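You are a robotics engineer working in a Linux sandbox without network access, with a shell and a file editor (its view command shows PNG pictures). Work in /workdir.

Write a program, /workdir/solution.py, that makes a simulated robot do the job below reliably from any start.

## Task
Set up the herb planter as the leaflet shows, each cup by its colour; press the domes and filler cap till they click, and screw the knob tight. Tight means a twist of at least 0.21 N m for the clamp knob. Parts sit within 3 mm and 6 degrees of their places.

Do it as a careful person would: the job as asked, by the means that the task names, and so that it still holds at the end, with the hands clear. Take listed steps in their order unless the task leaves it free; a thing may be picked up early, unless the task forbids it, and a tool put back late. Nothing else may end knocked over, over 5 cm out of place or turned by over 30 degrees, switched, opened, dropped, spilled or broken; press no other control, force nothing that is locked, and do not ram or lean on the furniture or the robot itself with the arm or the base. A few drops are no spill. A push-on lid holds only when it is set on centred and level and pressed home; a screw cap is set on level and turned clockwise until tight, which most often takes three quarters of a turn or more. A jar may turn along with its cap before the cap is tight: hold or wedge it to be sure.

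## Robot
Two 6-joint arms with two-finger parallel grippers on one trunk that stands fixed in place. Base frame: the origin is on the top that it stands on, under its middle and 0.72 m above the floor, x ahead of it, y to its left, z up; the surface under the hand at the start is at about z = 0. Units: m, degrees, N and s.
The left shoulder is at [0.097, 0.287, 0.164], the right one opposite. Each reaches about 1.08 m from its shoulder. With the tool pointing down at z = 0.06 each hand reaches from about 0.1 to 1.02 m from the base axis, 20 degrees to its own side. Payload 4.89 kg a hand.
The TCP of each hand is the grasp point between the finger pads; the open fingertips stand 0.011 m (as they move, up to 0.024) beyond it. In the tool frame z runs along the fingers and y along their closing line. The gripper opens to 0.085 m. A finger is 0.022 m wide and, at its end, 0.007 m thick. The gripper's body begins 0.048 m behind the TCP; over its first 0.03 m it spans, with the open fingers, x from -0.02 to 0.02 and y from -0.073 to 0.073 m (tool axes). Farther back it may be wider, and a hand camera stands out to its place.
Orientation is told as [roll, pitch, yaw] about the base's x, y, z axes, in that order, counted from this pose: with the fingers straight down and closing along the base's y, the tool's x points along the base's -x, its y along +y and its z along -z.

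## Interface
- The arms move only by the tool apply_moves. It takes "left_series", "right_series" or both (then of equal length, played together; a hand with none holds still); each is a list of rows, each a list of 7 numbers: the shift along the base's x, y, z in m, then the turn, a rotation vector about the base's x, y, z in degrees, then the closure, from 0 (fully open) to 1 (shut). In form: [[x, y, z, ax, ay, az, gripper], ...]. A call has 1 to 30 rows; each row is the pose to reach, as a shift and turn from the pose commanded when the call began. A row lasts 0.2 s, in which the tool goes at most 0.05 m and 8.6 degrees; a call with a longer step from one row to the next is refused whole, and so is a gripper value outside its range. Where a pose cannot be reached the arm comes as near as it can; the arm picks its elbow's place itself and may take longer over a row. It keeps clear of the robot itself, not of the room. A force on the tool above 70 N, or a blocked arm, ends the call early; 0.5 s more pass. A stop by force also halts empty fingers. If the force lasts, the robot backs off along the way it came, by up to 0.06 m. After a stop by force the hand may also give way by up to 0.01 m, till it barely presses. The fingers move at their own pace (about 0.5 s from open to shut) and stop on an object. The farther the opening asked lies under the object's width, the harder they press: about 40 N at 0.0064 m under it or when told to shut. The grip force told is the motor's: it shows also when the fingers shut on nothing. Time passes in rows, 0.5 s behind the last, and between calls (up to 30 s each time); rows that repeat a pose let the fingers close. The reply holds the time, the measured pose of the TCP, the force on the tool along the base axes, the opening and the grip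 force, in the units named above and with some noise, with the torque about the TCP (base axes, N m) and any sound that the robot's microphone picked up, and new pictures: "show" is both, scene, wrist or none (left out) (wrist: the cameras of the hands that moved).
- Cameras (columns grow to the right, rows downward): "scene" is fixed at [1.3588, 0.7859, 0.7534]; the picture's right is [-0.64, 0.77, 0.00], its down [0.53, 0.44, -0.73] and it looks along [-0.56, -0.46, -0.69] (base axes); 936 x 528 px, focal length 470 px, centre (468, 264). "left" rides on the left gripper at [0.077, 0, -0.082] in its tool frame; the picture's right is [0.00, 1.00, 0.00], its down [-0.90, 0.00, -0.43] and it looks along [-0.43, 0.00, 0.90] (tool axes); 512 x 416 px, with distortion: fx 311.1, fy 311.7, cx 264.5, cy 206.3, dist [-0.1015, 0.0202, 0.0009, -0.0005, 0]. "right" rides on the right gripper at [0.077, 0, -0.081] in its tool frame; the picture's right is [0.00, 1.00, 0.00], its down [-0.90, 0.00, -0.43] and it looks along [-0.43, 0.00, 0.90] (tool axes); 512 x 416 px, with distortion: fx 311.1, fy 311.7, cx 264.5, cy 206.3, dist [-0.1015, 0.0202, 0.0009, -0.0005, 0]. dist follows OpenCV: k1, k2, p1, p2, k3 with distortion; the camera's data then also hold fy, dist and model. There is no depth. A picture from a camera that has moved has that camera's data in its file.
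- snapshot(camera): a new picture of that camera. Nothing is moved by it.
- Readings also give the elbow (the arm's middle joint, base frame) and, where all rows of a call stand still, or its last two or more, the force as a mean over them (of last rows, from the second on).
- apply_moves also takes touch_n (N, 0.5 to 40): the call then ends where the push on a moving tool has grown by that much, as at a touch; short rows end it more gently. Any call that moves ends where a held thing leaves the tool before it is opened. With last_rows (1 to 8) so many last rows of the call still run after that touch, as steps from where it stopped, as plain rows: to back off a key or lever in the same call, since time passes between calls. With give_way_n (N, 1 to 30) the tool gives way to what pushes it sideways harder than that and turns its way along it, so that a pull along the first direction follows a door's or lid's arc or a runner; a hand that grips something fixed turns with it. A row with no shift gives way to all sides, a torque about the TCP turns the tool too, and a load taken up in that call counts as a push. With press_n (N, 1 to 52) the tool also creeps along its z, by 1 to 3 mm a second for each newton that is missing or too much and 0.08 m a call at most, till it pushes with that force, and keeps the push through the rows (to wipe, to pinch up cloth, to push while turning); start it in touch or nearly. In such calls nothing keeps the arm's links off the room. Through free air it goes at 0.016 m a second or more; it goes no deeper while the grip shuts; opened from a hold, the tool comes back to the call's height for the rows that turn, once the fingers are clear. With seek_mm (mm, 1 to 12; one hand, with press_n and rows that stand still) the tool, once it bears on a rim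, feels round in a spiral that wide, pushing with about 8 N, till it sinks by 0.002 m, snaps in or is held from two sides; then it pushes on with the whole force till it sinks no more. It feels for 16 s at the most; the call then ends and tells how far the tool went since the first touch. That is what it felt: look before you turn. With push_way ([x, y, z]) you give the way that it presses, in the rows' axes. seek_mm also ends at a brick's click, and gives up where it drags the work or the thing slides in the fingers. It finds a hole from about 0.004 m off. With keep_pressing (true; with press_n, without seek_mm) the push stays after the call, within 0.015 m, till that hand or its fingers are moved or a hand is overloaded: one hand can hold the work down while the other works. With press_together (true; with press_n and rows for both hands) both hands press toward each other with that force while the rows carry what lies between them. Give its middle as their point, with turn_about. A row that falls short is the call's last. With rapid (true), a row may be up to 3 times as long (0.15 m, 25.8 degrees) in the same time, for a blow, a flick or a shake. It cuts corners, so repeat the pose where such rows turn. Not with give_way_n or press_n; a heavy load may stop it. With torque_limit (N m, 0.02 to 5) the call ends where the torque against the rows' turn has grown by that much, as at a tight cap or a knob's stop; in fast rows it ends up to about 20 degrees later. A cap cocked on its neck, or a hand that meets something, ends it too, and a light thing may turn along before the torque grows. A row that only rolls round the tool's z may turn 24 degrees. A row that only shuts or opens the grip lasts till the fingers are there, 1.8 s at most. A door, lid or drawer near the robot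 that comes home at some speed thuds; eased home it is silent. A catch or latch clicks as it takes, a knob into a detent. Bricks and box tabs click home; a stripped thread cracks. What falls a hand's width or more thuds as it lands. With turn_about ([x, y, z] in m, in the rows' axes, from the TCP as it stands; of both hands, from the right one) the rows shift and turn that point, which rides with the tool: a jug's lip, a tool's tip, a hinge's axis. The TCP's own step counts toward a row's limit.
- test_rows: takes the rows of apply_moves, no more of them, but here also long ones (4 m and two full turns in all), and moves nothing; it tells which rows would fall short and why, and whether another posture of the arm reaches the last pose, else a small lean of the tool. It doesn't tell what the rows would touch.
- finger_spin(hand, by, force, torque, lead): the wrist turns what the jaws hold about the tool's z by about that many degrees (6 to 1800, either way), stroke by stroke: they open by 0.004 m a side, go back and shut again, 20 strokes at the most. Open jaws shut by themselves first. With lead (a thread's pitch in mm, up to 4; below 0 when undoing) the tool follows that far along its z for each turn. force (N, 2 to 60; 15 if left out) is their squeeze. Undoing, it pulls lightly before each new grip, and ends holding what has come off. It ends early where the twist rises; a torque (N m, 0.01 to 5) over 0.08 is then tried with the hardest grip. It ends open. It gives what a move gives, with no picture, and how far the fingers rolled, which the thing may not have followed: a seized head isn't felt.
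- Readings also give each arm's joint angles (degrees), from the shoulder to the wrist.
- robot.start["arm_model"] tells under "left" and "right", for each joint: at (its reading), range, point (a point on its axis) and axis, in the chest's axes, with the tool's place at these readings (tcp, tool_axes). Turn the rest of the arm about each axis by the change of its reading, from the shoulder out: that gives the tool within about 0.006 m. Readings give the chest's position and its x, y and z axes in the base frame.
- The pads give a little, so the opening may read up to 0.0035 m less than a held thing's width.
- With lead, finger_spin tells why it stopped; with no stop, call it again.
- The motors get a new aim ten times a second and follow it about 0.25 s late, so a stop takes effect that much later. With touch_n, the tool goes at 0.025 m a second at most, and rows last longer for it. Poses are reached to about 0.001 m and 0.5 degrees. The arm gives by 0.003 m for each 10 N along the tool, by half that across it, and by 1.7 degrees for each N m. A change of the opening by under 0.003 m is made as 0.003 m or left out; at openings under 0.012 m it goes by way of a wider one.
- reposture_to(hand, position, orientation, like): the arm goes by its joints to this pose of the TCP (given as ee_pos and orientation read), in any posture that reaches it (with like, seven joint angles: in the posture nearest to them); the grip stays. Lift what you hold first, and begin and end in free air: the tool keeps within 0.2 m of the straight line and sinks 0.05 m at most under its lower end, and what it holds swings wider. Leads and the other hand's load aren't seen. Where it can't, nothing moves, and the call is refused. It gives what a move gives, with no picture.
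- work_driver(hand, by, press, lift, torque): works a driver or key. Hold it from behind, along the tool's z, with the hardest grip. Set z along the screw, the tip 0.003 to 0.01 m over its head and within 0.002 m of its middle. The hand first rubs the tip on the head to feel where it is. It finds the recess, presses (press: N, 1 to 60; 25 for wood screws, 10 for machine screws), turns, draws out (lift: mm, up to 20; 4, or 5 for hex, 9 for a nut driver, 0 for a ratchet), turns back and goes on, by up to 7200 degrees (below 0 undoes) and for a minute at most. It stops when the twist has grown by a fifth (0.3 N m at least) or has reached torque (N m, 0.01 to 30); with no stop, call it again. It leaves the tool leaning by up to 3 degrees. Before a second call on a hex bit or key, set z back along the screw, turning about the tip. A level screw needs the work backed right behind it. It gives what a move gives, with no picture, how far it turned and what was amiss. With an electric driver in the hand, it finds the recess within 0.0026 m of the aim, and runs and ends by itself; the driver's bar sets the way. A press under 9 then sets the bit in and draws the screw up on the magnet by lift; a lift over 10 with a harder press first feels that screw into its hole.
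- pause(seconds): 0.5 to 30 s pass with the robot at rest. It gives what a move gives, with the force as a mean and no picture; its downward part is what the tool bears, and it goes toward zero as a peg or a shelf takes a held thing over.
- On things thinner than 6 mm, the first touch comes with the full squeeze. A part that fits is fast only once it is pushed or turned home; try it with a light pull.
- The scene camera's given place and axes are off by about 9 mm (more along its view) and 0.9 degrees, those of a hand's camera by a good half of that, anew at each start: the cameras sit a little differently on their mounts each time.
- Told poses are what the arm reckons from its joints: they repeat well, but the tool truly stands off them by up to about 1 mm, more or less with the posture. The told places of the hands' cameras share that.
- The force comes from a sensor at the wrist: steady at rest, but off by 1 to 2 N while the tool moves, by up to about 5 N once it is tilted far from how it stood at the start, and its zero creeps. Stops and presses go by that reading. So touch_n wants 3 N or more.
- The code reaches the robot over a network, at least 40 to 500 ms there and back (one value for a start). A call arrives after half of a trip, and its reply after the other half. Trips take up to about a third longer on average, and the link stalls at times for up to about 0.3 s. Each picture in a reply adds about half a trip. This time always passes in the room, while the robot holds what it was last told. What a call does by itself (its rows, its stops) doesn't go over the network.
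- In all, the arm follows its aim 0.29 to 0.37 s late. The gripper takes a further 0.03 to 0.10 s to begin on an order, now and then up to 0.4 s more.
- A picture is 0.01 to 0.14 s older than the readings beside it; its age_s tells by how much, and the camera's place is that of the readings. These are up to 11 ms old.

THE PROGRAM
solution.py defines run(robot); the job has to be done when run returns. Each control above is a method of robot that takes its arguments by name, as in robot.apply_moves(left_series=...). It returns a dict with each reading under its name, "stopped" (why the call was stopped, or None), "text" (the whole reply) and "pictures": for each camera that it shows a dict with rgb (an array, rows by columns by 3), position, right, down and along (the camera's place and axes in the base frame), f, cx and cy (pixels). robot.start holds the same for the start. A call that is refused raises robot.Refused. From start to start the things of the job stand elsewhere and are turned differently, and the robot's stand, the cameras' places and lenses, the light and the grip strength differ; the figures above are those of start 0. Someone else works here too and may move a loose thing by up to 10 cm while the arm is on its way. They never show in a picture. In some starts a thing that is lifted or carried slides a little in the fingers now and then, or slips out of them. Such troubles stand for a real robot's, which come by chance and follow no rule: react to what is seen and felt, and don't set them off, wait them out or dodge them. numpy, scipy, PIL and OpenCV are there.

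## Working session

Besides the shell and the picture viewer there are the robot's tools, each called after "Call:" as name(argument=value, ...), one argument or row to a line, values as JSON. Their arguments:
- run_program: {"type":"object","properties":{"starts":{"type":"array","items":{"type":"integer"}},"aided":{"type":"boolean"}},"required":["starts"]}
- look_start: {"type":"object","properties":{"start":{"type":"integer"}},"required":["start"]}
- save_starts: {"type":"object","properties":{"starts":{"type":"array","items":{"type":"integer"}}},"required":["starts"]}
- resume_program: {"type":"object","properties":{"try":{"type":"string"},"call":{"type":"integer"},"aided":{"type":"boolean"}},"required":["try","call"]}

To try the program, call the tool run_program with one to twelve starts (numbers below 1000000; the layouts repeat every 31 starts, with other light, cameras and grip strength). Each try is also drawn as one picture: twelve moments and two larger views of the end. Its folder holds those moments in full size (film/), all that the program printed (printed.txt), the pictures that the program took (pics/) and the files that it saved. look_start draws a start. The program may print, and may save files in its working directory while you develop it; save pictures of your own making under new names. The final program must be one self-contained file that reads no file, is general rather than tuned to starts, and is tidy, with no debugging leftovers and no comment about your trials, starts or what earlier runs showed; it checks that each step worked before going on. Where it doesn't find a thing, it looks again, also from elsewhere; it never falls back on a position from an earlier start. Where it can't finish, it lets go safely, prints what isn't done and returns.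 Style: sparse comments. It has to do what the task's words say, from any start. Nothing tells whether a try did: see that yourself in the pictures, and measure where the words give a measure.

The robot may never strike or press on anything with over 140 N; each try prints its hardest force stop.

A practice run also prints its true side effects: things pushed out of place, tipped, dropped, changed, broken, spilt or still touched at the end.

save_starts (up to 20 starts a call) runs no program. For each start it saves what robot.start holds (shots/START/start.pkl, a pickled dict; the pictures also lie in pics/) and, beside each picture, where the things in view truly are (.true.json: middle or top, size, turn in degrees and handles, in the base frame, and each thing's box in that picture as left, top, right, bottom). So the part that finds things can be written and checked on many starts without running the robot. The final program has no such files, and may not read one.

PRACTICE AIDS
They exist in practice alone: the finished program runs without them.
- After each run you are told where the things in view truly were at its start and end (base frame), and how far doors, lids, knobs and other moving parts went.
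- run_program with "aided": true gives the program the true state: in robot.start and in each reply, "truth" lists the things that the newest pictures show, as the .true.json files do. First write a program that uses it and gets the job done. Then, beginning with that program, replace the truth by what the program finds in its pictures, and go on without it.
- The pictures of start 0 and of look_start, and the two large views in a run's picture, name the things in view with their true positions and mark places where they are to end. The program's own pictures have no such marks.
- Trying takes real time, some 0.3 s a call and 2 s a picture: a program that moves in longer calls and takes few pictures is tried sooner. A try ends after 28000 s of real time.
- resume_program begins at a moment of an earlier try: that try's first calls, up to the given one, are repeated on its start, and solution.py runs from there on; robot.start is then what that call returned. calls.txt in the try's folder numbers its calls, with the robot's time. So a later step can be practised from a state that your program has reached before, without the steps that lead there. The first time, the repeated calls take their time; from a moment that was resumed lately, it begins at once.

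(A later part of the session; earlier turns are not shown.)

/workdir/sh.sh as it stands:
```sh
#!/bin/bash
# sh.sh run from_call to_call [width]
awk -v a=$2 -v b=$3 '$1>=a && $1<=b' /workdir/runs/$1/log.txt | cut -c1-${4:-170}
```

Call:
run_program(
  starts=[361,332,333,335,336,339,340,342,343,348,345,347],
)

```text
start 361: the program ran to its end; ended at 2586 s after 1413 calls; force stops 0; side effects: planter dome1 on the floor; picture: runs/025_start361/film.png
truly, at the start (base frame, m): planter tank middle [0.587, 0.359, 0.04], turned 42.0 degrees; water pump middle [0.775, 0.59, 0.034], turned -68.0 degrees; planter deck middle [0.335, 0.096, 0.023], turned 56.0 degrees; purple pod cup middle [0.888, 0.524, 0.036], turned 45.0 degrees; seed pellet middle [0.669, 0.241, 0.031], turned -48.0 degrees; yellow pod cup middle [0.808, 0.318, 0.028], turned 45.0 degrees; seed pellet middle [0.895, 0.423, 0.039], turned 45.0 degrees; orange pod cup middle [0.97, 0.566, 0.036], turned 44.0 degrees; seed pellet middle [0.941, 0.47, 0.039], turned 45.0 degrees; blue pod cup middle [0.841, 0.477, 0.036], turned 45.0 degrees; seed pellet middle [1.109, 0.542, 0.031], turned -42.0 degrees; level stick middle [0.809, 0.626, 0.007], turned -27.0 degrees; lamp post middle [0.471, 0.11, 0.108], turned 56.0 degrees; grow lamp middle [0.449, -0.005, 0.017], turned 56.0 degrees; clear dome middle [0.809, 0.2, 0.018], turned 150.0 degrees; clear dome middle [0.671, 0.171, 0.018], turned -135.0 degrees
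truly, at the end (base frame, m): planter tank middle [0.589, 0.36, 0.04], turned 42.0 degrees; planter deck middle [0.601, 0.348, 0.087], turned 42.0 degrees; purple pod cup middle [0.557, 0.265, 0.065], turned 17.0 degrees; seed pellet middle [0.514, 0.314, 0.072], turned -38.0 degrees; yellow pod cup middle [0.688, 0.383, 0.065], turned 15.0 degrees; seed pellet middle [0.645, 0.43, 0.072], turned 57.0 degrees; orange pod cup middle [0.646, 0.43, 0.065], turned 11.0 degrees; seed pellet middle [0.688, 0.384, 0.072], turned 43.0 degrees; blue pod cup middle [0.514, 0.313, 0.065], turned 12.0 degrees; seed pellet middle [0.558, 0.265, 0.072], turned -53.0 degrees; level stick middle [0.809, 0.626, 0.007], turned -27.0 degrees; lamp post middle [0.471, 0.11, 0.108], turned 56.0 degrees; grow lamp middle [0.449, -0.005, 0.017], turned 56.0 degrees; clear dome middle [0.514, 0.313, 0.104], turned 148.0 degrees; clear dome middle [1.458, -0.074, -0.702], turned -176.0 degrees; clear dome middle [0.646, 0.43, 0.104], turned 123.0 degrees
Not done: dome, stick, cap, post, lamp, knob

start 332: the program ran to its end; ended at 1363 s after 600 calls; force stops 0; side effects: none; picture: runs/025_start332/film.png
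truly, at the start (base frame, m): planter tank middle [0.541, 0.384, 0.04], turned 54.0 degrees; water pump middle [0.679, 0.184, 0.029], turned 8.0 degrees; planter deck middle [0.333, 0.135, 0.023], turned 35.0 degrees; purple pod cup middle [0.852, 0.559, 0.036], turned 45.0 degrees; seed pellet middle [0.665, 0.312, 0.031], turned 152.0 degrees; yellow pod cup middle [0.619, 0.625, 0.028], turned 76.0 degrees; seed pellet middle [0.859, 0.459, 0.039], turned 45.0 degrees; orange pod cup middle [0.655, 0.722, 0.028], turned 113.0 degrees; seed pellet middle [0.906, 0.505, 0.039], turned 45.0 degrees; blue pod cup middle [0.806, 0.512, 0.036], turned 45.0 degrees; seed pellet middle [0.9, 0.755, 0.031], turned -17.0 degrees; level stick middle [0.718, 0.358, 0.007], turned 117.0 degrees; lamp post middle [0.485, 0.1, 0.108], turned 48.0 degrees; grow lamp middle [0.447, -0.011, 0.017], turned 48.0 degrees; clear dome middle [0.984, 0.433, 0.026], turned 77.0 degrees; clear dome middle [0.764, 0.23, 0.018], turned 86.0 degrees
truly, at the end (base frame, m): planter tank middle [0.541, 0.384, 0.04], turned 54.0 degrees; planter deck middle [0.554, 0.374, 0.087], turned 54.0 degrees; purple pod cup middle [0.528, 0.284, 0.065], turned -58.0 degrees; seed pellet middle [0.478, 0.323, 0.072], turned 148.0 degrees; yellow pod cup middle [0.632, 0.427, 0.065], turned -3.0 degrees; seed pellet middle [0.58, 0.463, 0.072], turned 113.0 degrees; orange pod cup middle [0.581, 0.464, 0.065], turned 39.0 degrees; seed pellet middle [0.632, 0.426, 0.072], turned 43.0 degrees; blue pod cup middle [0.477, 0.322, 0.065], turned 147.0 degrees; seed pellet middle [0.53, 0.285, 0.072], turned -27.0 degrees; level stick middle [0.569, 0.321, 0.061], turned 69.0 degrees; lamp post middle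 [0.486, 0.425, 0.12], turned 144.0 degrees; grow lamp middle [0.526, 0.397, 0.198], turned 53.0 degrees; clear dome middle [0.581, 0.464, 0.104], turned 85.0 degrees; clear dome middle [0.477, 0.322, 0.104], turned 126.0 degrees; clear dome middle [0.632, 0.427, 0.104], turned 156.0 degrees
Done.

start 333: the program ran to its end; ended at 1290 s after 587 calls; force stops 0; side effects: none; picture: runs/025_start333/film.png
truly, at the start (base frame, m): planter tank middle [0.505, 0.415, 0.04], turned 37.0 degrees; water pump middle [0.677, 0.369, 0.029], turned 69.0 degrees; planter deck middle [0.215, 0.248, 0.022], turned 136.0 degrees; purple pod cup middle [0.817, 0.595, 0.036], turned 45.0 degrees; seed pellet middle [0.642, 0.192, 0.031], turned -129.0 degrees; yellow pod cup middle [0.723, 0.501, 0.036], turned 45.0 degrees; seed pellet middle [0.824, 0.494, 0.039], turned 45.0 degrees; orange pod cup middle [0.797, 0.863, 0.028], turned -179.0 degrees; seed pellet middle [0.871, 0.541, 0.039], turned 45.0 degrees; blue pod cup middle [0.77, 0.548, 0.036], turned 45.0 degrees; seed pellet middle [0.686, 0.265, 0.031], turned -71.0 degrees; level stick middle [0.599, 0.595, 0.007], turned 169.0 degrees; lamp post middle [0.436, 0.181, 0.108], turned 44.0 degrees; grow lamp middle [0.321, -0.006, 0.017], turned 55.0 degrees; clear dome middle [0.737, 0.328, 0.018], turned -106.0 degrees; clear dome middle [0.978, 0.69, 0.018], turned 154.0 degrees
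truly, at the end (base frame, m): planter tank middle [0.505, 0.415, 0.04], turned 37.0 degrees; planter deck middle [0.516, 0.401, 0.087], turned 37.0 degrees; purple pod cup middle [0.466, 0.323, 0.065], turned 26.0 degrees; seed pellet middle [0.428, 0.375, 0.072], turned -104.0 degrees; yellow pod cup middle [0.607, 0.429, 0.065], turned 38.0 degrees; seed pellet middle [0.606, 0.429, 0.072], turned 37.0 degrees; orange pod cup middle [0.567, 0.48, 0.065], turned 157.0 degrees; seed pellet middle [0.467, 0.323, 0.072], turned 28.0 degrees; blue pod cup middle [0.427, 0.375, 0.065], turned 7.0 degrees; seed pellet middle [0.567, 0.48, 0.072], turned -38.0 degrees; level stick middle [0.516, 0.345, 0.061], turned 132.0 degrees; lamp post middle [0.51, 0.464, 0.177], turned 129.0 degrees; grow lamp middle [0.321, -0.006, 0.017], turned 55.0 degrees; clear dome middle [0.427, 0.375, 0.104], turned -99.0 degrees; clear dome middle [0.466, 0.323, 0.104], turned 148.0 degrees; clear dome middle [0.567, 0.48, 0.104], turned -7.0 degrees
Not done: post, lamp, knob

start 335: the program ran to its end; ended at 1412 s after 594 calls; force stops 0; side effects: none; picture: runs/025_start335/film.png
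truly, at the start (base frame, m): planter tank middle [0.546, 0.349, 0.04], turned 41.0 degrees; water pump middle [0.711, 0.579, 0.029], turned 56.0 degrees; planter deck middle [0.265, 0.135, 0.023], turned 89.0 degrees; purple pod cup middle [0.888, 0.524, 0.036], turned 45.0 degrees; seed pellet middle [0.967, 0.647, 0.031], turned 159.0 degrees; yellow pod cup middle [0.794, 0.43, 0.036], turned 45.0 degrees; seed pellet middle [0.895, 0.423, 0.039], turned 45.0 degrees; orange pod cup middle [0.934, 0.57, 0.036], turned 45.0 degrees; seed pellet middle [0.941, 0.47, 0.039], turned 45.0 degrees; blue pod cup middle [0.841, 0.477, 0.036], turned 45.0 degrees; seed pellet middle [1.017, 0.614, 0.031], turned 19.0 degrees; level stick middle [0.804, 0.317, 0.007], turned -20.0 degrees; lamp post middle [0.499, 0.115, 0.108], turned 45.0 degrees; grow lamp middle [0.457, -0.061, 0.017], turned -178.0 degrees; clear dome middle [0.692, 0.175, 0.018], turned 82.0 degrees; clear dome middle [0.85, 0.629, 0.026], turned 150.0 degrees
truly, at the end (base frame, m): planter tank middle [0.546, 0.349, 0.04], turned 41.0 degrees; planter deck middle [0.557, 0.336, 0.087], turned 41.0 degrees; purple pod cup middle [0.511, 0.254, 0.065], turned -136.0 degrees; seed pellet middle [0.644, 0.369, 0.072], turned 140.0 degrees; yellow pod cup middle [0.645, 0.369, 0.065], turned 55.0 degrees; seed pellet middle [0.469, 0.301, 0.072], turned 29.0 degrees; orange pod cup middle [0.602, 0.418, 0.065], turned 40.0 degrees; seed pellet middle [0.602, 0.417, 0.072], turned -88.0 degrees; blue pod cup middle [0.469, 0.302, 0.065], turned 10.0 degrees; seed pellet middle [0.511, 0.254, 0.072], turned -2.0 degrees; level stick middle [0.56, 0.28, 0.061], turned -89.0 degrees; lamp post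 middle [0.5, 0.4, 0.12], turned 131.0 degrees; grow lamp middle [0.531, 0.362, 0.198], turned 39.0 degrees; clear dome middle [0.469, 0.302, 0.104], turned 84.0 degrees; clear dome middle [0.602, 0.418, 0.104], turned 138.0 degrees; clear dome middle [0.511, 0.254, 0.104], turned -103.0 degrees
Done.

start 336: the program ran to its end; ended at 1624 s after 656 calls; force stops 0; side effects: none; picture: runs/025_start336/film.png
truly, at the start (base frame, m): planter tank middle [0.494, 0.333, 0.04], turned 40.0 degrees; water pump middle [0.67, 0.464, 0.037], turned -168.0 degrees; planter deck middle [0.204, 0.096, 0.023], turned -131.0 degrees; purple pod cup middle [0.817, 0.524, 0.036], turned 45.0 degrees; seed pellet middle [0.644, 0.143, 0.031], turned 96.0 degrees; yellow pod cup middle [0.72, 0.387, 0.036], turned 37.0 degrees; seed pellet middle [0.824, 0.423, 0.039], turned 45.0 degrees; orange pod cup middle [0.825, 0.696, 0.028], turned 138.0 degrees; seed pellet middle [0.871, 0.47, 0.039], turned 45.0 degrees; blue pod cup middle [0.77, 0.477, 0.036], turned 45.0 degrees; seed pellet middle [0.806, 0.253, 0.031], turned 12.0 degrees; level stick middle [0.738, 0.263, 0.007], turned 47.0 degrees; lamp post middle [0.415, 0.098, 0.108], turned 52.0 degrees; grow lamp middle [0.384, -0.015, 0.017], turned 52.0 degrees; clear dome middle [0.668, 0.206, 0.018], turned 34.0 degrees; clear dome middle [0.559, 0.525, 0.018], turned -103.0 degrees
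truly, at the end (base frame, m): planter tank middle [0.494, 0.333, 0.04], turned 40.0 degrees; planter deck middle [0.505, 0.32, 0.087], turned 40.0 degrees; purple pod cup middle [0.459, 0.239, 0.065], turned 34.0 degrees; seed pellet middle [0.418, 0.288, 0.072], turned 102.0 degrees; yellow pod cup middle [0.594, 0.352, 0.065], turned 32.0 degrees; seed pellet middle [0.553, 0.401, 0.072], turned 56.0 degrees; orange pod cup middle [0.553, 0.402, 0.065], turned 126.0 degrees; seed pellet middle [0.46, 0.24, 0.072], turned 117.0 degrees; blue pod cup middle [0.418, 0.288, 0.065], turned 10.0 degrees; seed pellet middle [0.594, 0.352, 0.072], turned 20.0 degrees; level stick middle [0.507, 0.265, 0.061], turned -19.0 degrees; lamp post middle [0.45, 0.385, 0.12], turned 40.0 degrees; grow lamp middle [0.48, 0.347, 0.198], turned 38.0 degrees; clear dome middle [0.553, 0.402, 0.104], turned 31.0 degrees; clear dome middle [0.418, 0.288, 0.104], turned -122.0 degrees; clear dome middle [0.594, 0.352, 0.104], turned -123.0 degrees
Done.

start 339: the program ran to its end; ended at 1249 s after 531 calls; force stops 0; side effects: none; picture: runs/025_start339/film.png
truly, at the start (base frame, m): planter tank middle [0.579, 0.422, 0.04], turned 50.0 degrees; water pump middle [0.595, 0.211, 0.029], turned -9.0 degrees; planter deck middle [0.302, 0.092, 0.023], turned 42.0 degrees; purple pod cup middle [0.898, 0.612, 0.036], turned -35.0 degrees; seed pellet middle [0.802, 0.253, 0.031], turned 122.0 degrees; yellow pod cup middle [0.794, 0.501, 0.036], turned 45.0 degrees; seed pellet middle [0.895, 0.494, 0.039], turned 45.0 degrees; orange pod cup middle [0.858, 0.789, 0.028], turned 9.0 degrees; seed pellet middle [0.941, 0.541, 0.039], turned 45.0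 degrees; blue pod cup middle [0.841, 0.548, 0.036], turned 45.0 degrees; seed pellet middle [0.934, 0.36, 0.031], turned -167.0 degrees; level stick middle [0.76, 0.379, 0.007], turned 135.0 degrees; lamp post middle [0.513, 0.146, 0.108], turned 51.0 degrees; grow lamp middle [0.48, 0.034, 0.017], turned 51.0 degrees; clear dome middle [0.81, 0.342, 0.018], turned 32.0 degrees; clear dome middle [1.074, 0.539, 0.026], turned -173.0 degrees
truly, at the end (base frame, m): planter tank middle [0.579, 0.422, 0.04], turned 50.0 degrees; planter deck middle [0.592, 0.411, 0.087], turned 50.0 degrees; purple pod cup middle [0.56, 0.323, 0.065], turned -60.0 degrees; seed pellet middle [0.512, 0.365, 0.072], turned 140.0 degrees; yellow pod cup middle [0.674, 0.458, 0.065], turned 35.0 degrees; seed pellet middle [0.624, 0.499, 0.072], turned 62.0 degrees; orange pod cup middle [0.624, 0.498, 0.065], turned -1.0 degrees; seed pellet middle [0.559, 0.323, 0.072], turned 29.0 degrees; blue pod cup middle [0.511, 0.364, 0.065], turned 20.0 degrees; seed pellet middle [0.674, 0.459, 0.072], turned -148.0 degrees; level stick middle [0.604, 0.357, 0.061], turned -78.0 degrees; lamp post middle [0.527, 0.466, 0.12], turned 50.0 degrees; grow lamp middle [0.563, 0.434, 0.198], turned 49.0 degrees; clear dome middle [0.511, 0.364, 0.104], turned 36.0 degrees; clear dome middle [0.56, 0.323, 0.104], turned -139.0 degrees; clear dome middle [0.624, 0.498, 0.104], turned 116.0 degrees
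Done.

start 340: the program ran to its end; ended at 1368 s after 614 calls; force stops 0; side effects: none; picture: runs/025_start340/film.png
truly, at the start (base frame, m): planter tank middle [0.493, 0.339, 0.04], turned -137.0 degrees; water pump middle [0.927, 0.378, 0.037], turned 128.0 degrees; planter deck middle [0.281, 0.115, 0.023], turned 135.0 degrees; purple pod cup middle [0.817, 0.524, 0.036], turned 45.0 degrees; seed pellet middle [1.067, 0.583, 0.031], turned 176.0 degrees; yellow pod cup middle [0.693, 0.34, 0.028], turned 152.0 degrees; seed pellet middle [0.824, 0.423, 0.039], turned 45.0 degrees; orange pod cup middle [0.712, 0.636, 0.019], turned 78.0 degrees; seed pellet middle [0.871, 0.47, 0.039], turned 45.0 degrees; blue pod cup middle [0.77, 0.477, 0.036], turned 45.0 degrees; seed pellet middle [0.905, 0.691, 0.031], turned 57.0 degrees; level stick middle [0.772, 0.248, 0.007], turned 69.0 degrees; lamp post middle [0.462, 0.076, 0.108], turned 50.0 degrees; grow lamp middle [0.428, -0.036, 0.017], turned 50.0 degrees; clear dome middle [0.56, 0.19, 0.018], turned 4.0 degrees; clear dome middle [0.663, 0.149, 0.018], turned -114.0 degrees
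truly, at the end (base frame, m): planter tank middle [0.493, 0.339, 0.04], turned -137.0 degrees; planter deck middle [0.483, 0.352, 0.087], turned -137.0 degrees; purple pod cup middle [0.526, 0.435, 0.065], turned 43.0 degrees; seed pellet middle [0.526, 0.436, 0.072], turned -175.0 degrees; yellow pod cup middle [0.397, 0.315, 0.065], turned -165.0 degrees; seed pellet middle [0.57, 0.389, 0.072], turned 40.0 degrees; orange pod cup middle [0.442, 0.268, 0.065], turned 86.0 degrees; seed pellet middle [0.441, 0.268, 0.072], turned 42.0 degrees; blue pod cup middle [0.569, 0.389, 0.065], turned 43.0 degrees; seed pellet middle [0.398, 0.315, 0.072], turned 41.0 degrees; level stick middle [0.477, 0.407, 0.061], turned 74.0 degrees; lamp post middle [0.541, 0.289, 0.12], turned 133.0 degrees; grow lamp middle [0.509, 0.327, 0.198], turned -139.0 degrees; clear dome middle [0.569, 0.389, 0.104], turned 2.0 degrees; clear dome middle [0.397, 0.315, 0.104], turned -101.0 degrees; clear dome middle [0.526, 0.435, 0.104], turned 164.0 degrees
Done.

start 342: the program ran to its end; ended at 2020 s after 940 calls; force stops 0; side effects: none; picture: runs/025_start342/film.png
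truly, at the start (base frame, m): planter tank middle [0.498, 0.332, 0.04], turned 40.0 degrees; water pump middle [0.745, 0.227, 0.029], turned 32.0 degrees; planter deck middle [0.211, 0.111, 0.023], turned -155.0 degrees; purple pod cup middle [0.799, 0.508, 0.036], turned 49.0 degrees; seed pellet middle [0.927, 0.49, 0.039], turned -13.0 degrees; yellow pod cup middle [0.682, 0.405, 0.036], turned 127.0 degrees; seed pellet middle [0.813, 0.408, 0.039], turned 49.0 degrees; orange pod cup middle [0.799, 0.633, 0.036], turned -156.0 degrees; seed pellet middle [0.856, 0.458, 0.039], turned 49.0 degrees; blue pod cup middle [0.77, 0.448, 0.036], turned 77.0 degrees; seed pellet middle [0.929, 0.644, 0.031], turned 106.0 degrees; level stick middle [0.64, 0.497, 0.012], turned 23.0 degrees; lamp post middle [0.424, 0.095, 0.108], turned 45.0 degrees; grow lamp middle [0.407, -0.067, 0.017], turned -141.0 degrees; clear dome middle [0.587, 0.193, 0.018], turned -173.0 degrees; clear dome middle [0.865, 0.362, 0.026], turned 49.0 degrees
truly, at the end (base frame, m): planter tank middle [0.498, 0.332, 0.04], turned 40.0 degrees; planter deck middle [0.509, 0.32, 0.087], turned 39.0 degrees; purple pod cup middle [0.461, 0.239, 0.065], turned 73.0 degrees; seed pellet middle [0.598, 0.351, 0.072], turned -20.0 degrees; yellow pod cup middle [0.598, 0.351, 0.065], turned 120.0 degrees; seed pellet middle [0.421, 0.289, 0.072], turned 32.0 degrees; orange pod cup middle [0.557, 0.401, 0.065], turned -176.0 degrees; seed pellet middle [0.557, 0.402, 0.072], turned 52.0 degrees; blue pod cup middle [0.42, 0.289, 0.065], turned 56.0 degrees; seed pellet middle [0.461, 0.24, 0.072], turned 70.0 degrees; level stick middle [0.511, 0.264, 0.061], turned -5.0 degrees; lamp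 post middle [0.454, 0.385, 0.12], turned 130.0 degrees; grow lamp middle [0.485, 0.347, 0.198], turned 38.0 degrees; clear dome middle [0.42, 0.289, 0.104], turned 48.0 degrees; clear dome middle [0.598, 0.351, 0.104], turned 52.0 degrees; clear dome middle [0.557, 0.401, 0.104], turned -37.0 degrees
Done.

start 343: the program ran to its end; ended at 1438 s after 677 calls; force stops 0; side effects: none; picture: runs/025_start343/film.png
truly, at the start (base frame, m): planter tank middle [0.501, 0.412, 0.04], turned 45.0 degrees; water pump middle [0.692, 0.523, 0.037], turned 25.0 degrees; planter deck middle [0.214, 0.189, 0.022], turned -142.0 degrees; purple pod cup middle [0.817, 0.595, 0.036], turned 45.0 degrees; seed pellet middle [0.745, 0.26, 0.031], turned -49.0 degrees; yellow pod cup middle [0.69, 0.417, 0.028], turned -136.0 degrees; seed pellet middle [0.824, 0.494, 0.039], turned 45.0 degrees; orange pod cup middle [0.864, 0.641, 0.036], turned 45.0 degrees; seed pellet middle [0.871, 0.541, 0.039], turned 45.0 degrees; blue pod cup middle [0.77, 0.548, 0.036], turned 45.0 degrees; seed pellet middle [0.817, 0.318, 0.031], turned 130.0 degrees; level stick middle [0.942, 0.444, 0.012], turned 45.0 degrees; lamp post middle [0.444, 0.158, 0.108], turned 46.0 degrees; grow lamp middle [0.403, 0.049, 0.017], turned 46.0 degrees; clear dome middle [1.056, 0.598, 0.018], turned 108.0 degrees; clear dome middle [0.567, 0.211, 0.018], turned 89.0 degrees
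truly, at the end (base frame, m): planter tank middle [0.501, 0.412, 0.04], turned 45.0 degrees; planter deck middle [0.513, 0.4, 0.087], turned 45.0 degrees; purple pod cup middle [0.473, 0.315, 0.065], turned -20.0 degrees; seed pellet middle [0.429, 0.361, 0.072], turned -35.0 degrees; yellow pod cup middle [0.598, 0.439, 0.065], turned -120.0 degrees; seed pellet middle [0.598, 0.439, 0.072], turned 45.0 degrees; orange pod cup middle [0.554, 0.485, 0.065], turned 44.0 degrees; seed pellet middle [0.472, 0.315, 0.072], turned 42.0 degrees; blue pod cup middle [0.428, 0.361, 0.065], turned 56.0 degrees; seed pellet middle [0.554, 0.484, 0.072], turned 146.0 degrees; level stick middle [0.52, 0.345, 0.061], turned -120.0 degrees; lamp post middle [0.453, 0.461, 0.12], turned 45.0 degrees; grow lamp middle [0.488, 0.426, 0.198], turned 44.0 degrees; clear dome middle [0.473, 0.315, 0.104], turned 179.0 degrees; clear dome middle [0.428, 0.361, 0.104], turned 107.0 degrees; clear dome middle [0.554, 0.485, 0.104], turned -151.0 degrees
Done.

start 348: the program ran to its end; ended at 1333 s after 591 calls; force stops 0; side effects: none; picture: runs/025_start348/film.png
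truly, at the start (base frame, m): planter tank middle [0.522, 0.341, 0.04], turned -40.0 degrees; water pump middle [0.735, 0.559, 0.037], turned -153.0 degrees; planter deck middle [0.326, 0.148, 0.023], turned 39.0 degrees; purple pod cup middle [0.843, 0.544, 0.036], turned 45.0 degrees; seed pellet middle [0.711, 0.231, 0.031], turned -100.0 degrees; yellow pod cup middle [0.75, 0.451, 0.036], turned 45.0 degrees; seed pellet middle [0.85, 0.443, 0.039], turned 45.0 degrees; orange pod cup middle [0.815, 0.835, 0.028], turned -178.0 degrees; seed pellet middle [0.897, 0.49, 0.039], turned 45.0 degrees; blue pod cup middle [0.796, 0.497, 0.036], turned 45.0 degrees; seed pellet middle [0.942, 0.392, 0.039], turned -104.0 degrees; level stick middle [0.73, 0.356, 0.007], turned 44.0 degrees; lamp post middle [0.46, 0.123, 0.108], turned 39.0 degrees; grow lamp middle [0.406, 0.019, 0.017], turned 39.0 degrees; clear dome middle [0.617, 0.141, 0.018], turned -161.0 degrees; clear dome middle [0.719, 0.136, 0.018], turned -26.0 degrees
truly, at the end (base frame, m): planter tank middle [0.522, 0.341, 0.04], turned -40.0 degrees; planter deck middle [0.511, 0.329, 0.087], turned -40.0 degrees; purple pod cup middle [0.424, 0.361, 0.065], turned 57.0 degrees; seed pellet middle [0.465, 0.411, 0.072], turned -80.0 degrees; yellow pod cup middle [0.559, 0.248, 0.065], turned 35.0 degrees; seed pellet middle [0.6, 0.296, 0.072], turned 35.0 degrees; orange pod cup middle [0.6, 0.296, 0.065], turned 128.0 degrees; seed pellet middle [0.558, 0.247, 0.072], turned 32.0 degrees; blue pod cup middle [0.464, 0.41, 0.065], turned 64.0 degrees; seed pellet middle [0.424, 0.362, 0.072], turned -99.0 degrees; level stick middle [0.457, 0.317, 0.061], turned 141.0 degrees; lamp post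 middle [0.566, 0.394, 0.12], turned 50.0 degrees; grow lamp middle [0.533, 0.357, 0.198], turned -42.0 degrees; clear dome middle [0.464, 0.41, 0.104], turned -126.0 degrees; clear dome middle [0.6, 0.296, 0.104], turned -36.0 degrees; clear dome middle [0.424, 0.361, 0.104], turned 4.0 degrees
Done.

start 345: the program ran to its end; ended at 1270 s after 556 calls; force stops 0; side effects: none; picture: runs/025_start345/film.png
truly, at the start (base frame, m): planter tank middle [0.571, 0.338, 0.04], turned 46.0 degrees; water pump middle [0.696, 0.475, 0.037], turned 134.0 degrees; planter deck middle [0.321, 0.041, 0.023], turned -137.0 degrees; purple pod cup middle [0.881, 0.523, 0.036], turned 45.0 degrees; seed pellet middle [0.905, 0.686, 0.031], turned 161.0 degrees; yellow pod cup middle [0.787, 0.43, 0.036], turned 45.0 degrees; seed pellet middle [0.888, 0.423, 0.039], turned 45.0 degrees; orange pod cup middle [1.012, 0.674, 0.028], turned -10.0 degrees; seed pellet middle [0.935, 0.47, 0.039], turned 45.0 degrees; blue pod cup middle [0.834, 0.477, 0.036], turned 45.0 degrees; seed pellet middle [0.886, 0.345, 0.039], turned -176.0 degrees; level stick middle [0.839, 0.693, 0.007], turned -37.0 degrees; lamp post middle [0.51, 0.086, 0.108], turned 58.0 degrees; grow lamp middle [0.492, -0.03, 0.017], turned 58.0 degrees; clear dome middle [0.698, 0.198, 0.018], turned -32.0 degrees; clear dome middle [0.953, 0.295, 0.018], turned -5.0 degrees
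truly, at the end (base frame, m): planter tank middle [0.573, 0.338, 0.04], turned 45.0 degrees; planter deck middle [0.586, 0.326, 0.087], turned 45.0 degrees; purple pod cup middle [0.547, 0.241, 0.065], turned 11.0 degrees; seed pellet middle [0.546, 0.241, 0.072], turned 143.0 degrees; yellow pod cup middle [0.67, 0.366, 0.065], turned 75.0 degrees; seed pellet middle [0.501, 0.285, 0.072], turned 28.0 degrees; orange pod cup middle [0.625, 0.411, 0.065], turned -107.0 degrees; seed pellet middle [0.67, 0.366, 0.072], turned 44.0 degrees; blue pod cup middle [0.501, 0.286, 0.065], turned 15.0 degrees; seed pellet middle [0.626, 0.411, 0.072], turned -180.0 degrees; level stick middle [0.593, 0.271, 0.061], turned -157.0 degrees; lamp post middle [0.524, 0.386, 0.12], turned 45.0 degrees; grow lamp middle [0.558, 0.351, 0.198], turned 44.0 degrees; clear dome middle [0.501, 0.286, 0.104], turned -31.0 degrees; clear dome middle [0.67, 0.366, 0.104], turned 2.0 degrees; clear dome middle [0.625, 0.411, 0.104], turned 99.0 degrees
Done.

start 347: the program ran to its end; ended at 770 s after 403 calls; force stops 0; side effects: none; picture: runs/025_start347/film.png
truly, at the start (base frame, m): planter tank middle [0.571, 0.341, 0.04], turned 35.0 degrees; water pump middle [0.725, 0.298, 0.029], turned -137.0 degrees; planter deck middle [0.339, 0.111, 0.023], turned -153.0 degrees; purple pod cup middle [0.888, 0.524, 0.036], turned 45.0 degrees; seed pellet middle [0.828, 0.261, 0.031], turned 50.0 degrees; yellow pod cup middle [0.773, 0.423, 0.036], turned -135.0 degrees; seed pellet middle [0.895, 0.423, 0.039], turned 45.0 degrees; orange pod cup middle [0.69, 0.693, 0.028], turned 141.0 degrees; seed pellet middle [0.941, 0.47, 0.039], turned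 45.0 degrees; blue pod cup middle [0.841, 0.477, 0.036], turned 45.0 degrees; seed pellet middle [0.963, 0.658, 0.031], turned -164.0 degrees; level stick middle [0.784, 0.33, 0.007], turned 19.0 degrees; lamp post middle [0.535, 0.069, 0.108], turned 46.0 degrees; grow lamp middle [0.492, -0.04, 0.017], turned 46.0 degrees; clear dome middle [0.883, 0.339, 0.026], turned 36.0 degrees; clear dome middle [0.632, 0.147, 0.018], turned -110.0 degrees
truly, at the end (base frame, m): planter tank middle [0.572, 0.342, 0.04], turned 35.0 degrees; planter deck middle [0.583, 0.327, 0.087], turned 35.0 degrees; purple pod cup middle [0.531, 0.25, 0.065], turned 7.0 degrees; seed pellet middle [0.495, 0.302, 0.072], turned 81.0 degrees; yellow pod cup middle [0.674, 0.352, 0.065], turned -117.0 degrees; seed pellet middle [0.637, 0.404, 0.072], turned 49.0 degrees; orange pod cup middle [0.637, 0.405, 0.065], turned 72.0 degrees; seed pellet middle [0.674, 0.352, 0.072], turned 47.0 degrees; blue pod cup middle [0.494, 0.302, 0.065], turned 40.0 degrees; seed pellet middle [0.53, 0.25, 0.072], turned 168.0 degrees; level stick middle [0.784, 0.33, 0.007], turned 19.0 degrees; lamp post middle [0.535, 0.069, 0.108], turned 46.0 degrees; grow lamp middle [0.492, -0.04, 0.017], turned 46.0 degrees; clear dome middle [0.674, 0.352, 0.104], turned 22.0 degrees; clear dome middle [0.494, 0.302, 0.104], turned -104.0 degrees; clear dome middle [0.637, 0.405, 0.104], turned -141.0 degrees
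Not done: dome, stick, cap, post, lamp, knob
```

```bash
cd /workdir; for r in runs/025_start*; do echo "== $r"; grep -E "DROP|MISHAP|HARD|nudge" $r/log.txt | cut -c1-110 | head -13; done
```

```text
== runs/025_start332
79 176s DROP blue [770.2 479.1 139.2]
81 179s MISHAP advance Slip the blue slipped out 
96 217s nudge blue [42.4 42.4  0. ] [42.9 42.3  0. ] 20.00000000031485
222 463s DROP pellet [603.6 467.6 200. ]
224 466s MISHAP advance Slip the pellet slipped out 
436 882s DROP stick [661.9 328.3 160.2]
438 885s MISHAP advance Slip the stick slipped out 
== runs/025_start333
56 127s MISHAP advance Mishap the deck isn't gripped well 
104 211s DROP blue [729.9 521.4 165.6]
106 213s MISHAP advance Slip the blue slipped out 
123 249s nudge blue [-15.5  58.    0. ] [-15.9  57.7   0.1] 20.00000000031485
197 382s DROP purple [759.6 518.1 119.9]
199 384s MISHAP advance Slip the purple slipped out 
430 803s DROP stick [571.2 463.8 199.8]
432 806s MISHAP advance Slip the stick slipped out 
497 926s DROP post [510.8 464.  299.5]
499 929s MISHAP advance Slip the post slipped out 
537 1008s MISHAP advance NoWay  
540 1023s MISHAP advance NoWay  
543 1040s MISHAP advance NoWay  
== runs/025_start335
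141 314s DROP purple [630.2 296.2 179.8]
143 317s MISHAP advance Slip the purple slipped out 
161 365s nudge purple [58.  15.5  0. ] [58.4 15.4  0.1] 20.00000000031485
185 415s DROP purple [586.1 253.5 179.8]
187 418s MISHAP advance Slip the purple slipped out 
245 534s DROP pellet [673.1 432.6 191.9]
247 537s MISHAP advance Slip the pellet slipped out 
332 709s DROP dome [557.2 267.9 165.3]
334 712s MISHAP advance Slip the dome slipped out 
== runs/025_start336
58 147s MISHAP advance Slip the deck slipped out 
116 272s DROP orange [815.1 673.4 109.2]
118 275s MISHAP advance Slip the orange slipped out 
133 313s nudge orange [60.  0.  0.] [60.1 -0.6 -0.5] 0.00011459665254114654
143 335s DROP orange [813.4 716.1  99.5]
145 338s MISHAP advance Slip the orange slipped out 
217 493s MISHAP advance Slip the purple slipped out 
317 702s DROP pellet [686.  317.  159.5]
319 705s MISHAP advance Slip the pellet slipped out 
352 782s DROP pellet [499.8 215.7 200.3]
354 785s MISHAP advance Slip the pellet slipped out 
496 1105s MISHAP advance Slip the dome slipped out 
== runs/025_start339
368 768s nudge stick [ 58.  -15.5   0. ] [ 43.3 -12.3   0.8] 0.00011459665254114654
430 889s DROP knob [1013.3  510.1   71.9]
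432 892s MISHAP advance Slip the knob slipped out 
== runs/025_start340
78 161s DROP blue [704.7 443.4 140.5]
80 164s MISHAP advance Slip the blue slipped out 
118 238s nudge orange [30. 52.  0.] [29.8 52.   0.2] 20.00000000031485
320 613s MISHAP advance Mishap the dome isn't gripped well 
417 800s DROP stick [496.8 384.4 200.9]
419 803s MISHAP advance Slip the stick slipped out 
429 823s MISHAP advance NoWay  
== runs/025_start342
243 459s DROP dome [507.2 249.5 165.1]
245 461s MISHAP advance Slip the dome slipped out 
261 502s nudge dome [ 30. -52.   0.] [ 29.  -51.9   0.1] 0.00011459665254114654
273 528s MISHAP advance Astray the planter isn't where it was 
279 540s DROP dome [645.7 278.9 180.3]
281 543s MISHAP advance Slip the dome slipped out 
312 591s MISHAP advance Mishap the dome doesn't click 
328 631s MISHAP advance Mishap the dome is gone 
345 672s MISHAP advance Mishap the dome can't be made out 
356 700s MISHAP advance Mishap the dome can't be made out 
379 743s MISHAP advance Mishap the dome doesn't click 
440 865s MISHAP advance Mishap the dome doesn't click 
473 925s MISHAP advance Mishap the dome doesn't click 
== runs/025_start343
81 167s DROP blue [451.8 369.3 179.9]
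83 170s MISHAP advance Slip the blue slipped out 
162 305s DROP purple [712.5 464.  160. ]
164 307s MISHAP advance Slip the purple slipped out 
246 447s DROP pellet [665.9 456.4 193.7]
248 449s MISHAP advance Slip the pellet slipped out 
323 582s MISHAP advance Astray the planter isn't where it was 
377 689s DROP dome [706.1 698.6  80. ]
379 692s MISHAP advance Slip the dome slipped out 
395 729s nudge dome [15.5 58.   0. ] [15.5 58.1 -0.1] 20.00000000031485
413 768s HARD hardest press of base, trunk or arm so far: 33 N
413 768s MISHAP advance Astray the hand was stopped 
422 790s HARD hardest press of base, trunk or arm so far: 39 N
== runs/025_start345
150 312s MISHAP advance Mishap the purple isn't gripped well 
289 576s DROP dome [762.  305.8  99.7]
291 579s MISHAP advance Slip the dome slipped out 
397 792s nudge stick [30. 52.  0.] [29.6 52.4 -0.2] 0.00011459665254114654
== runs/025_start347
168 333s DROP pellet [661.5 289.2 193.5]
170 336s MISHAP advance Slip the pellet slipped out 
185 377s nudge pellet [ 58.  -15.5   0. ] [ 57.5 -15.6  -0.1] 0.00011459665254114654
350 686s MISHAP advance NoWay  
351 690s MISHAP make_way NoWay  
353 692s MISHAP advance NoWay  
354 694s MISHAP make_way NoWay  
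356 696s MISHAP advance NoWay  
357 698s MISHAP make_way NoWay  
359 700s MISHAP advance NoWay  
360 703s MISHAP make_way NoWay  
362 705s MISHAP advance NoWay  
363 707s MISHAP make_way NoWay  
== runs/025_start348
79 172s MISHAP advance Slip the blue slipped out 
94 208s nudge blue [ 0. 60.  0.] [ 0.1 60.9  0.2] 40.00000000013658
134 290s DROP blue [665.8 637.8 100.1]
136 292s MISHAP advance Slip the blue slipped out 
232 478s MISHAP advance Slip the purple slipped out 
421 842s DROP dome [773.2 454.6  80.2]
423 845s MISHAP advance Slip the dome slipped out 
== runs/025_start361
149 281s DROP yellow [684.8 383.1 180.1]
151 284s MISHAP advance Slip the yellow slipped out 
197 367s MISHAP advance Mishap the yellow can't be made out 
208 390s MISHAP advance Mishap the yellow can't be made out 
216 424s nudge yellow [52. 30.  0.] [8.4 4.7 0.2] 0.00011459665254114654
219 429s MISHAP advance Mishap the yellow is gone 
256 498s MISHAP advance Mishap the yellow is gone 
296 574s MISHAP advance Mishap the yellow is gone 
342 663s MISHAP advance Mishap the yellow can't be made out 
353 686s MISHAP advance Mishap the yellow can't be made out 
363 715s DROP yellow [760.6 280.2  73.2]
365 718s MISHAP advance Slip the yellow slipped out 
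404 784s DROP yellow [761.9 356.5 119.6]
```

```bash
cd /workdir && ls && ./sh.sh 025_start347 330 365 | cut -c1-220
```

```text
005_start26_cal.npy
arm_model.pkl
ba.py
base.py
build.sh
dev.py
devfault.py
devrun.py
dims1.py
dims2.py
exp1.py
exp2.py
expbase.py
final.sh
fm.py
lg.sh
lk.py
mont.py
mot.py
mounts.pkl
pics
pk.py
pl.py
runs
sh.sh
shots
solution.py
src
src_019
src_021
src_023
src_024
src_025
start0
sub.py
sv.py
sv2.py
t1.py
t2.py
t3.py
t4.py
tchain.py
tfind.py
tplan.py
tsim.py
undefined.py
v
zk.py
330 649s grip dome tilt 3 direct True w 41.6/42.8 [0.4 0.5 0.7] [-0.2  1.4  2. ] 10.5
333 653s hold dome [ 0.2 -0.1  0.1] 0.45
333 653s anchor deck [-0.4  0.2 -0.1] 0.03 0.76
333 653s host yellow [ 0.1 -0.3 -0. ] 0.00 0.63
336 656s hold dome [ 0.2 -0.   0. ] 0.46
336 656s anchor deck [-0.1 -0.2 -0.2] -0.02 0.76
336 656s host yellow [ 0.1 -0.1 -0. ] 0.00 0.64
338 664s stopped touch
338 664s down dome left 0.3 [ 0.4 -0.1] [-0.6  0.6  1.9] [-9. -6.  1.] 12.6
344 675s stopped touch
344 675s top left [0.4 0.  1.4] [-0.3  0.4  2. ]
345 678s heard: snap
345 678s press 30 left [ 0.6  0.  -0.1] heard: snap [-6.9  0.  29.6]
346 679s ==== STEP 13 dome cpu 91
348 684s sight dome [-0.8 -1.1  0.3] tilt 13 score 0.78
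350 686s track dome 0.43 [(array([55.6, 54.3, -5.3]), 0, 0.57)]
350 686s sight dome [55.6 54.3 -5.3] tilt 0 score 0.57
350 686s MISHAP advance NoWay  
351 690s make_way None
351 690s MISHAP make_way NoWay  
353 692s sight dome [2.5 1.7 0. ] tilt 0 score 0.71
353 692s MISHAP advance NoWay  
354 694s make_way None
354 694s MISHAP make_way NoWay  
356 696s sight dome [ 0.2  0.1 -0. ] tilt 0 score 0.69
356 696s MISHAP advance NoWay  
357 698s make_way None
357 698s MISHAP make_way NoWay  
359 700s sight dome [1.  0.6 0. ] tilt 0 score 0.69
359 700s MISHAP advance NoWay  
360 703s make_way None
360 703s MISHAP make_way NoWay  
362 705s sight dome [-0.3 -0.3 -0. ] tilt 0 score 0.69
362 705s MISHAP advance NoWay  
363 707s make_way None
363 707s MISHAP make_way NoWay  
365 709s sight dome [0.3 0.3 0. ] tilt 0 score 0.71
365 709s MISHAP advance NoWay  
```

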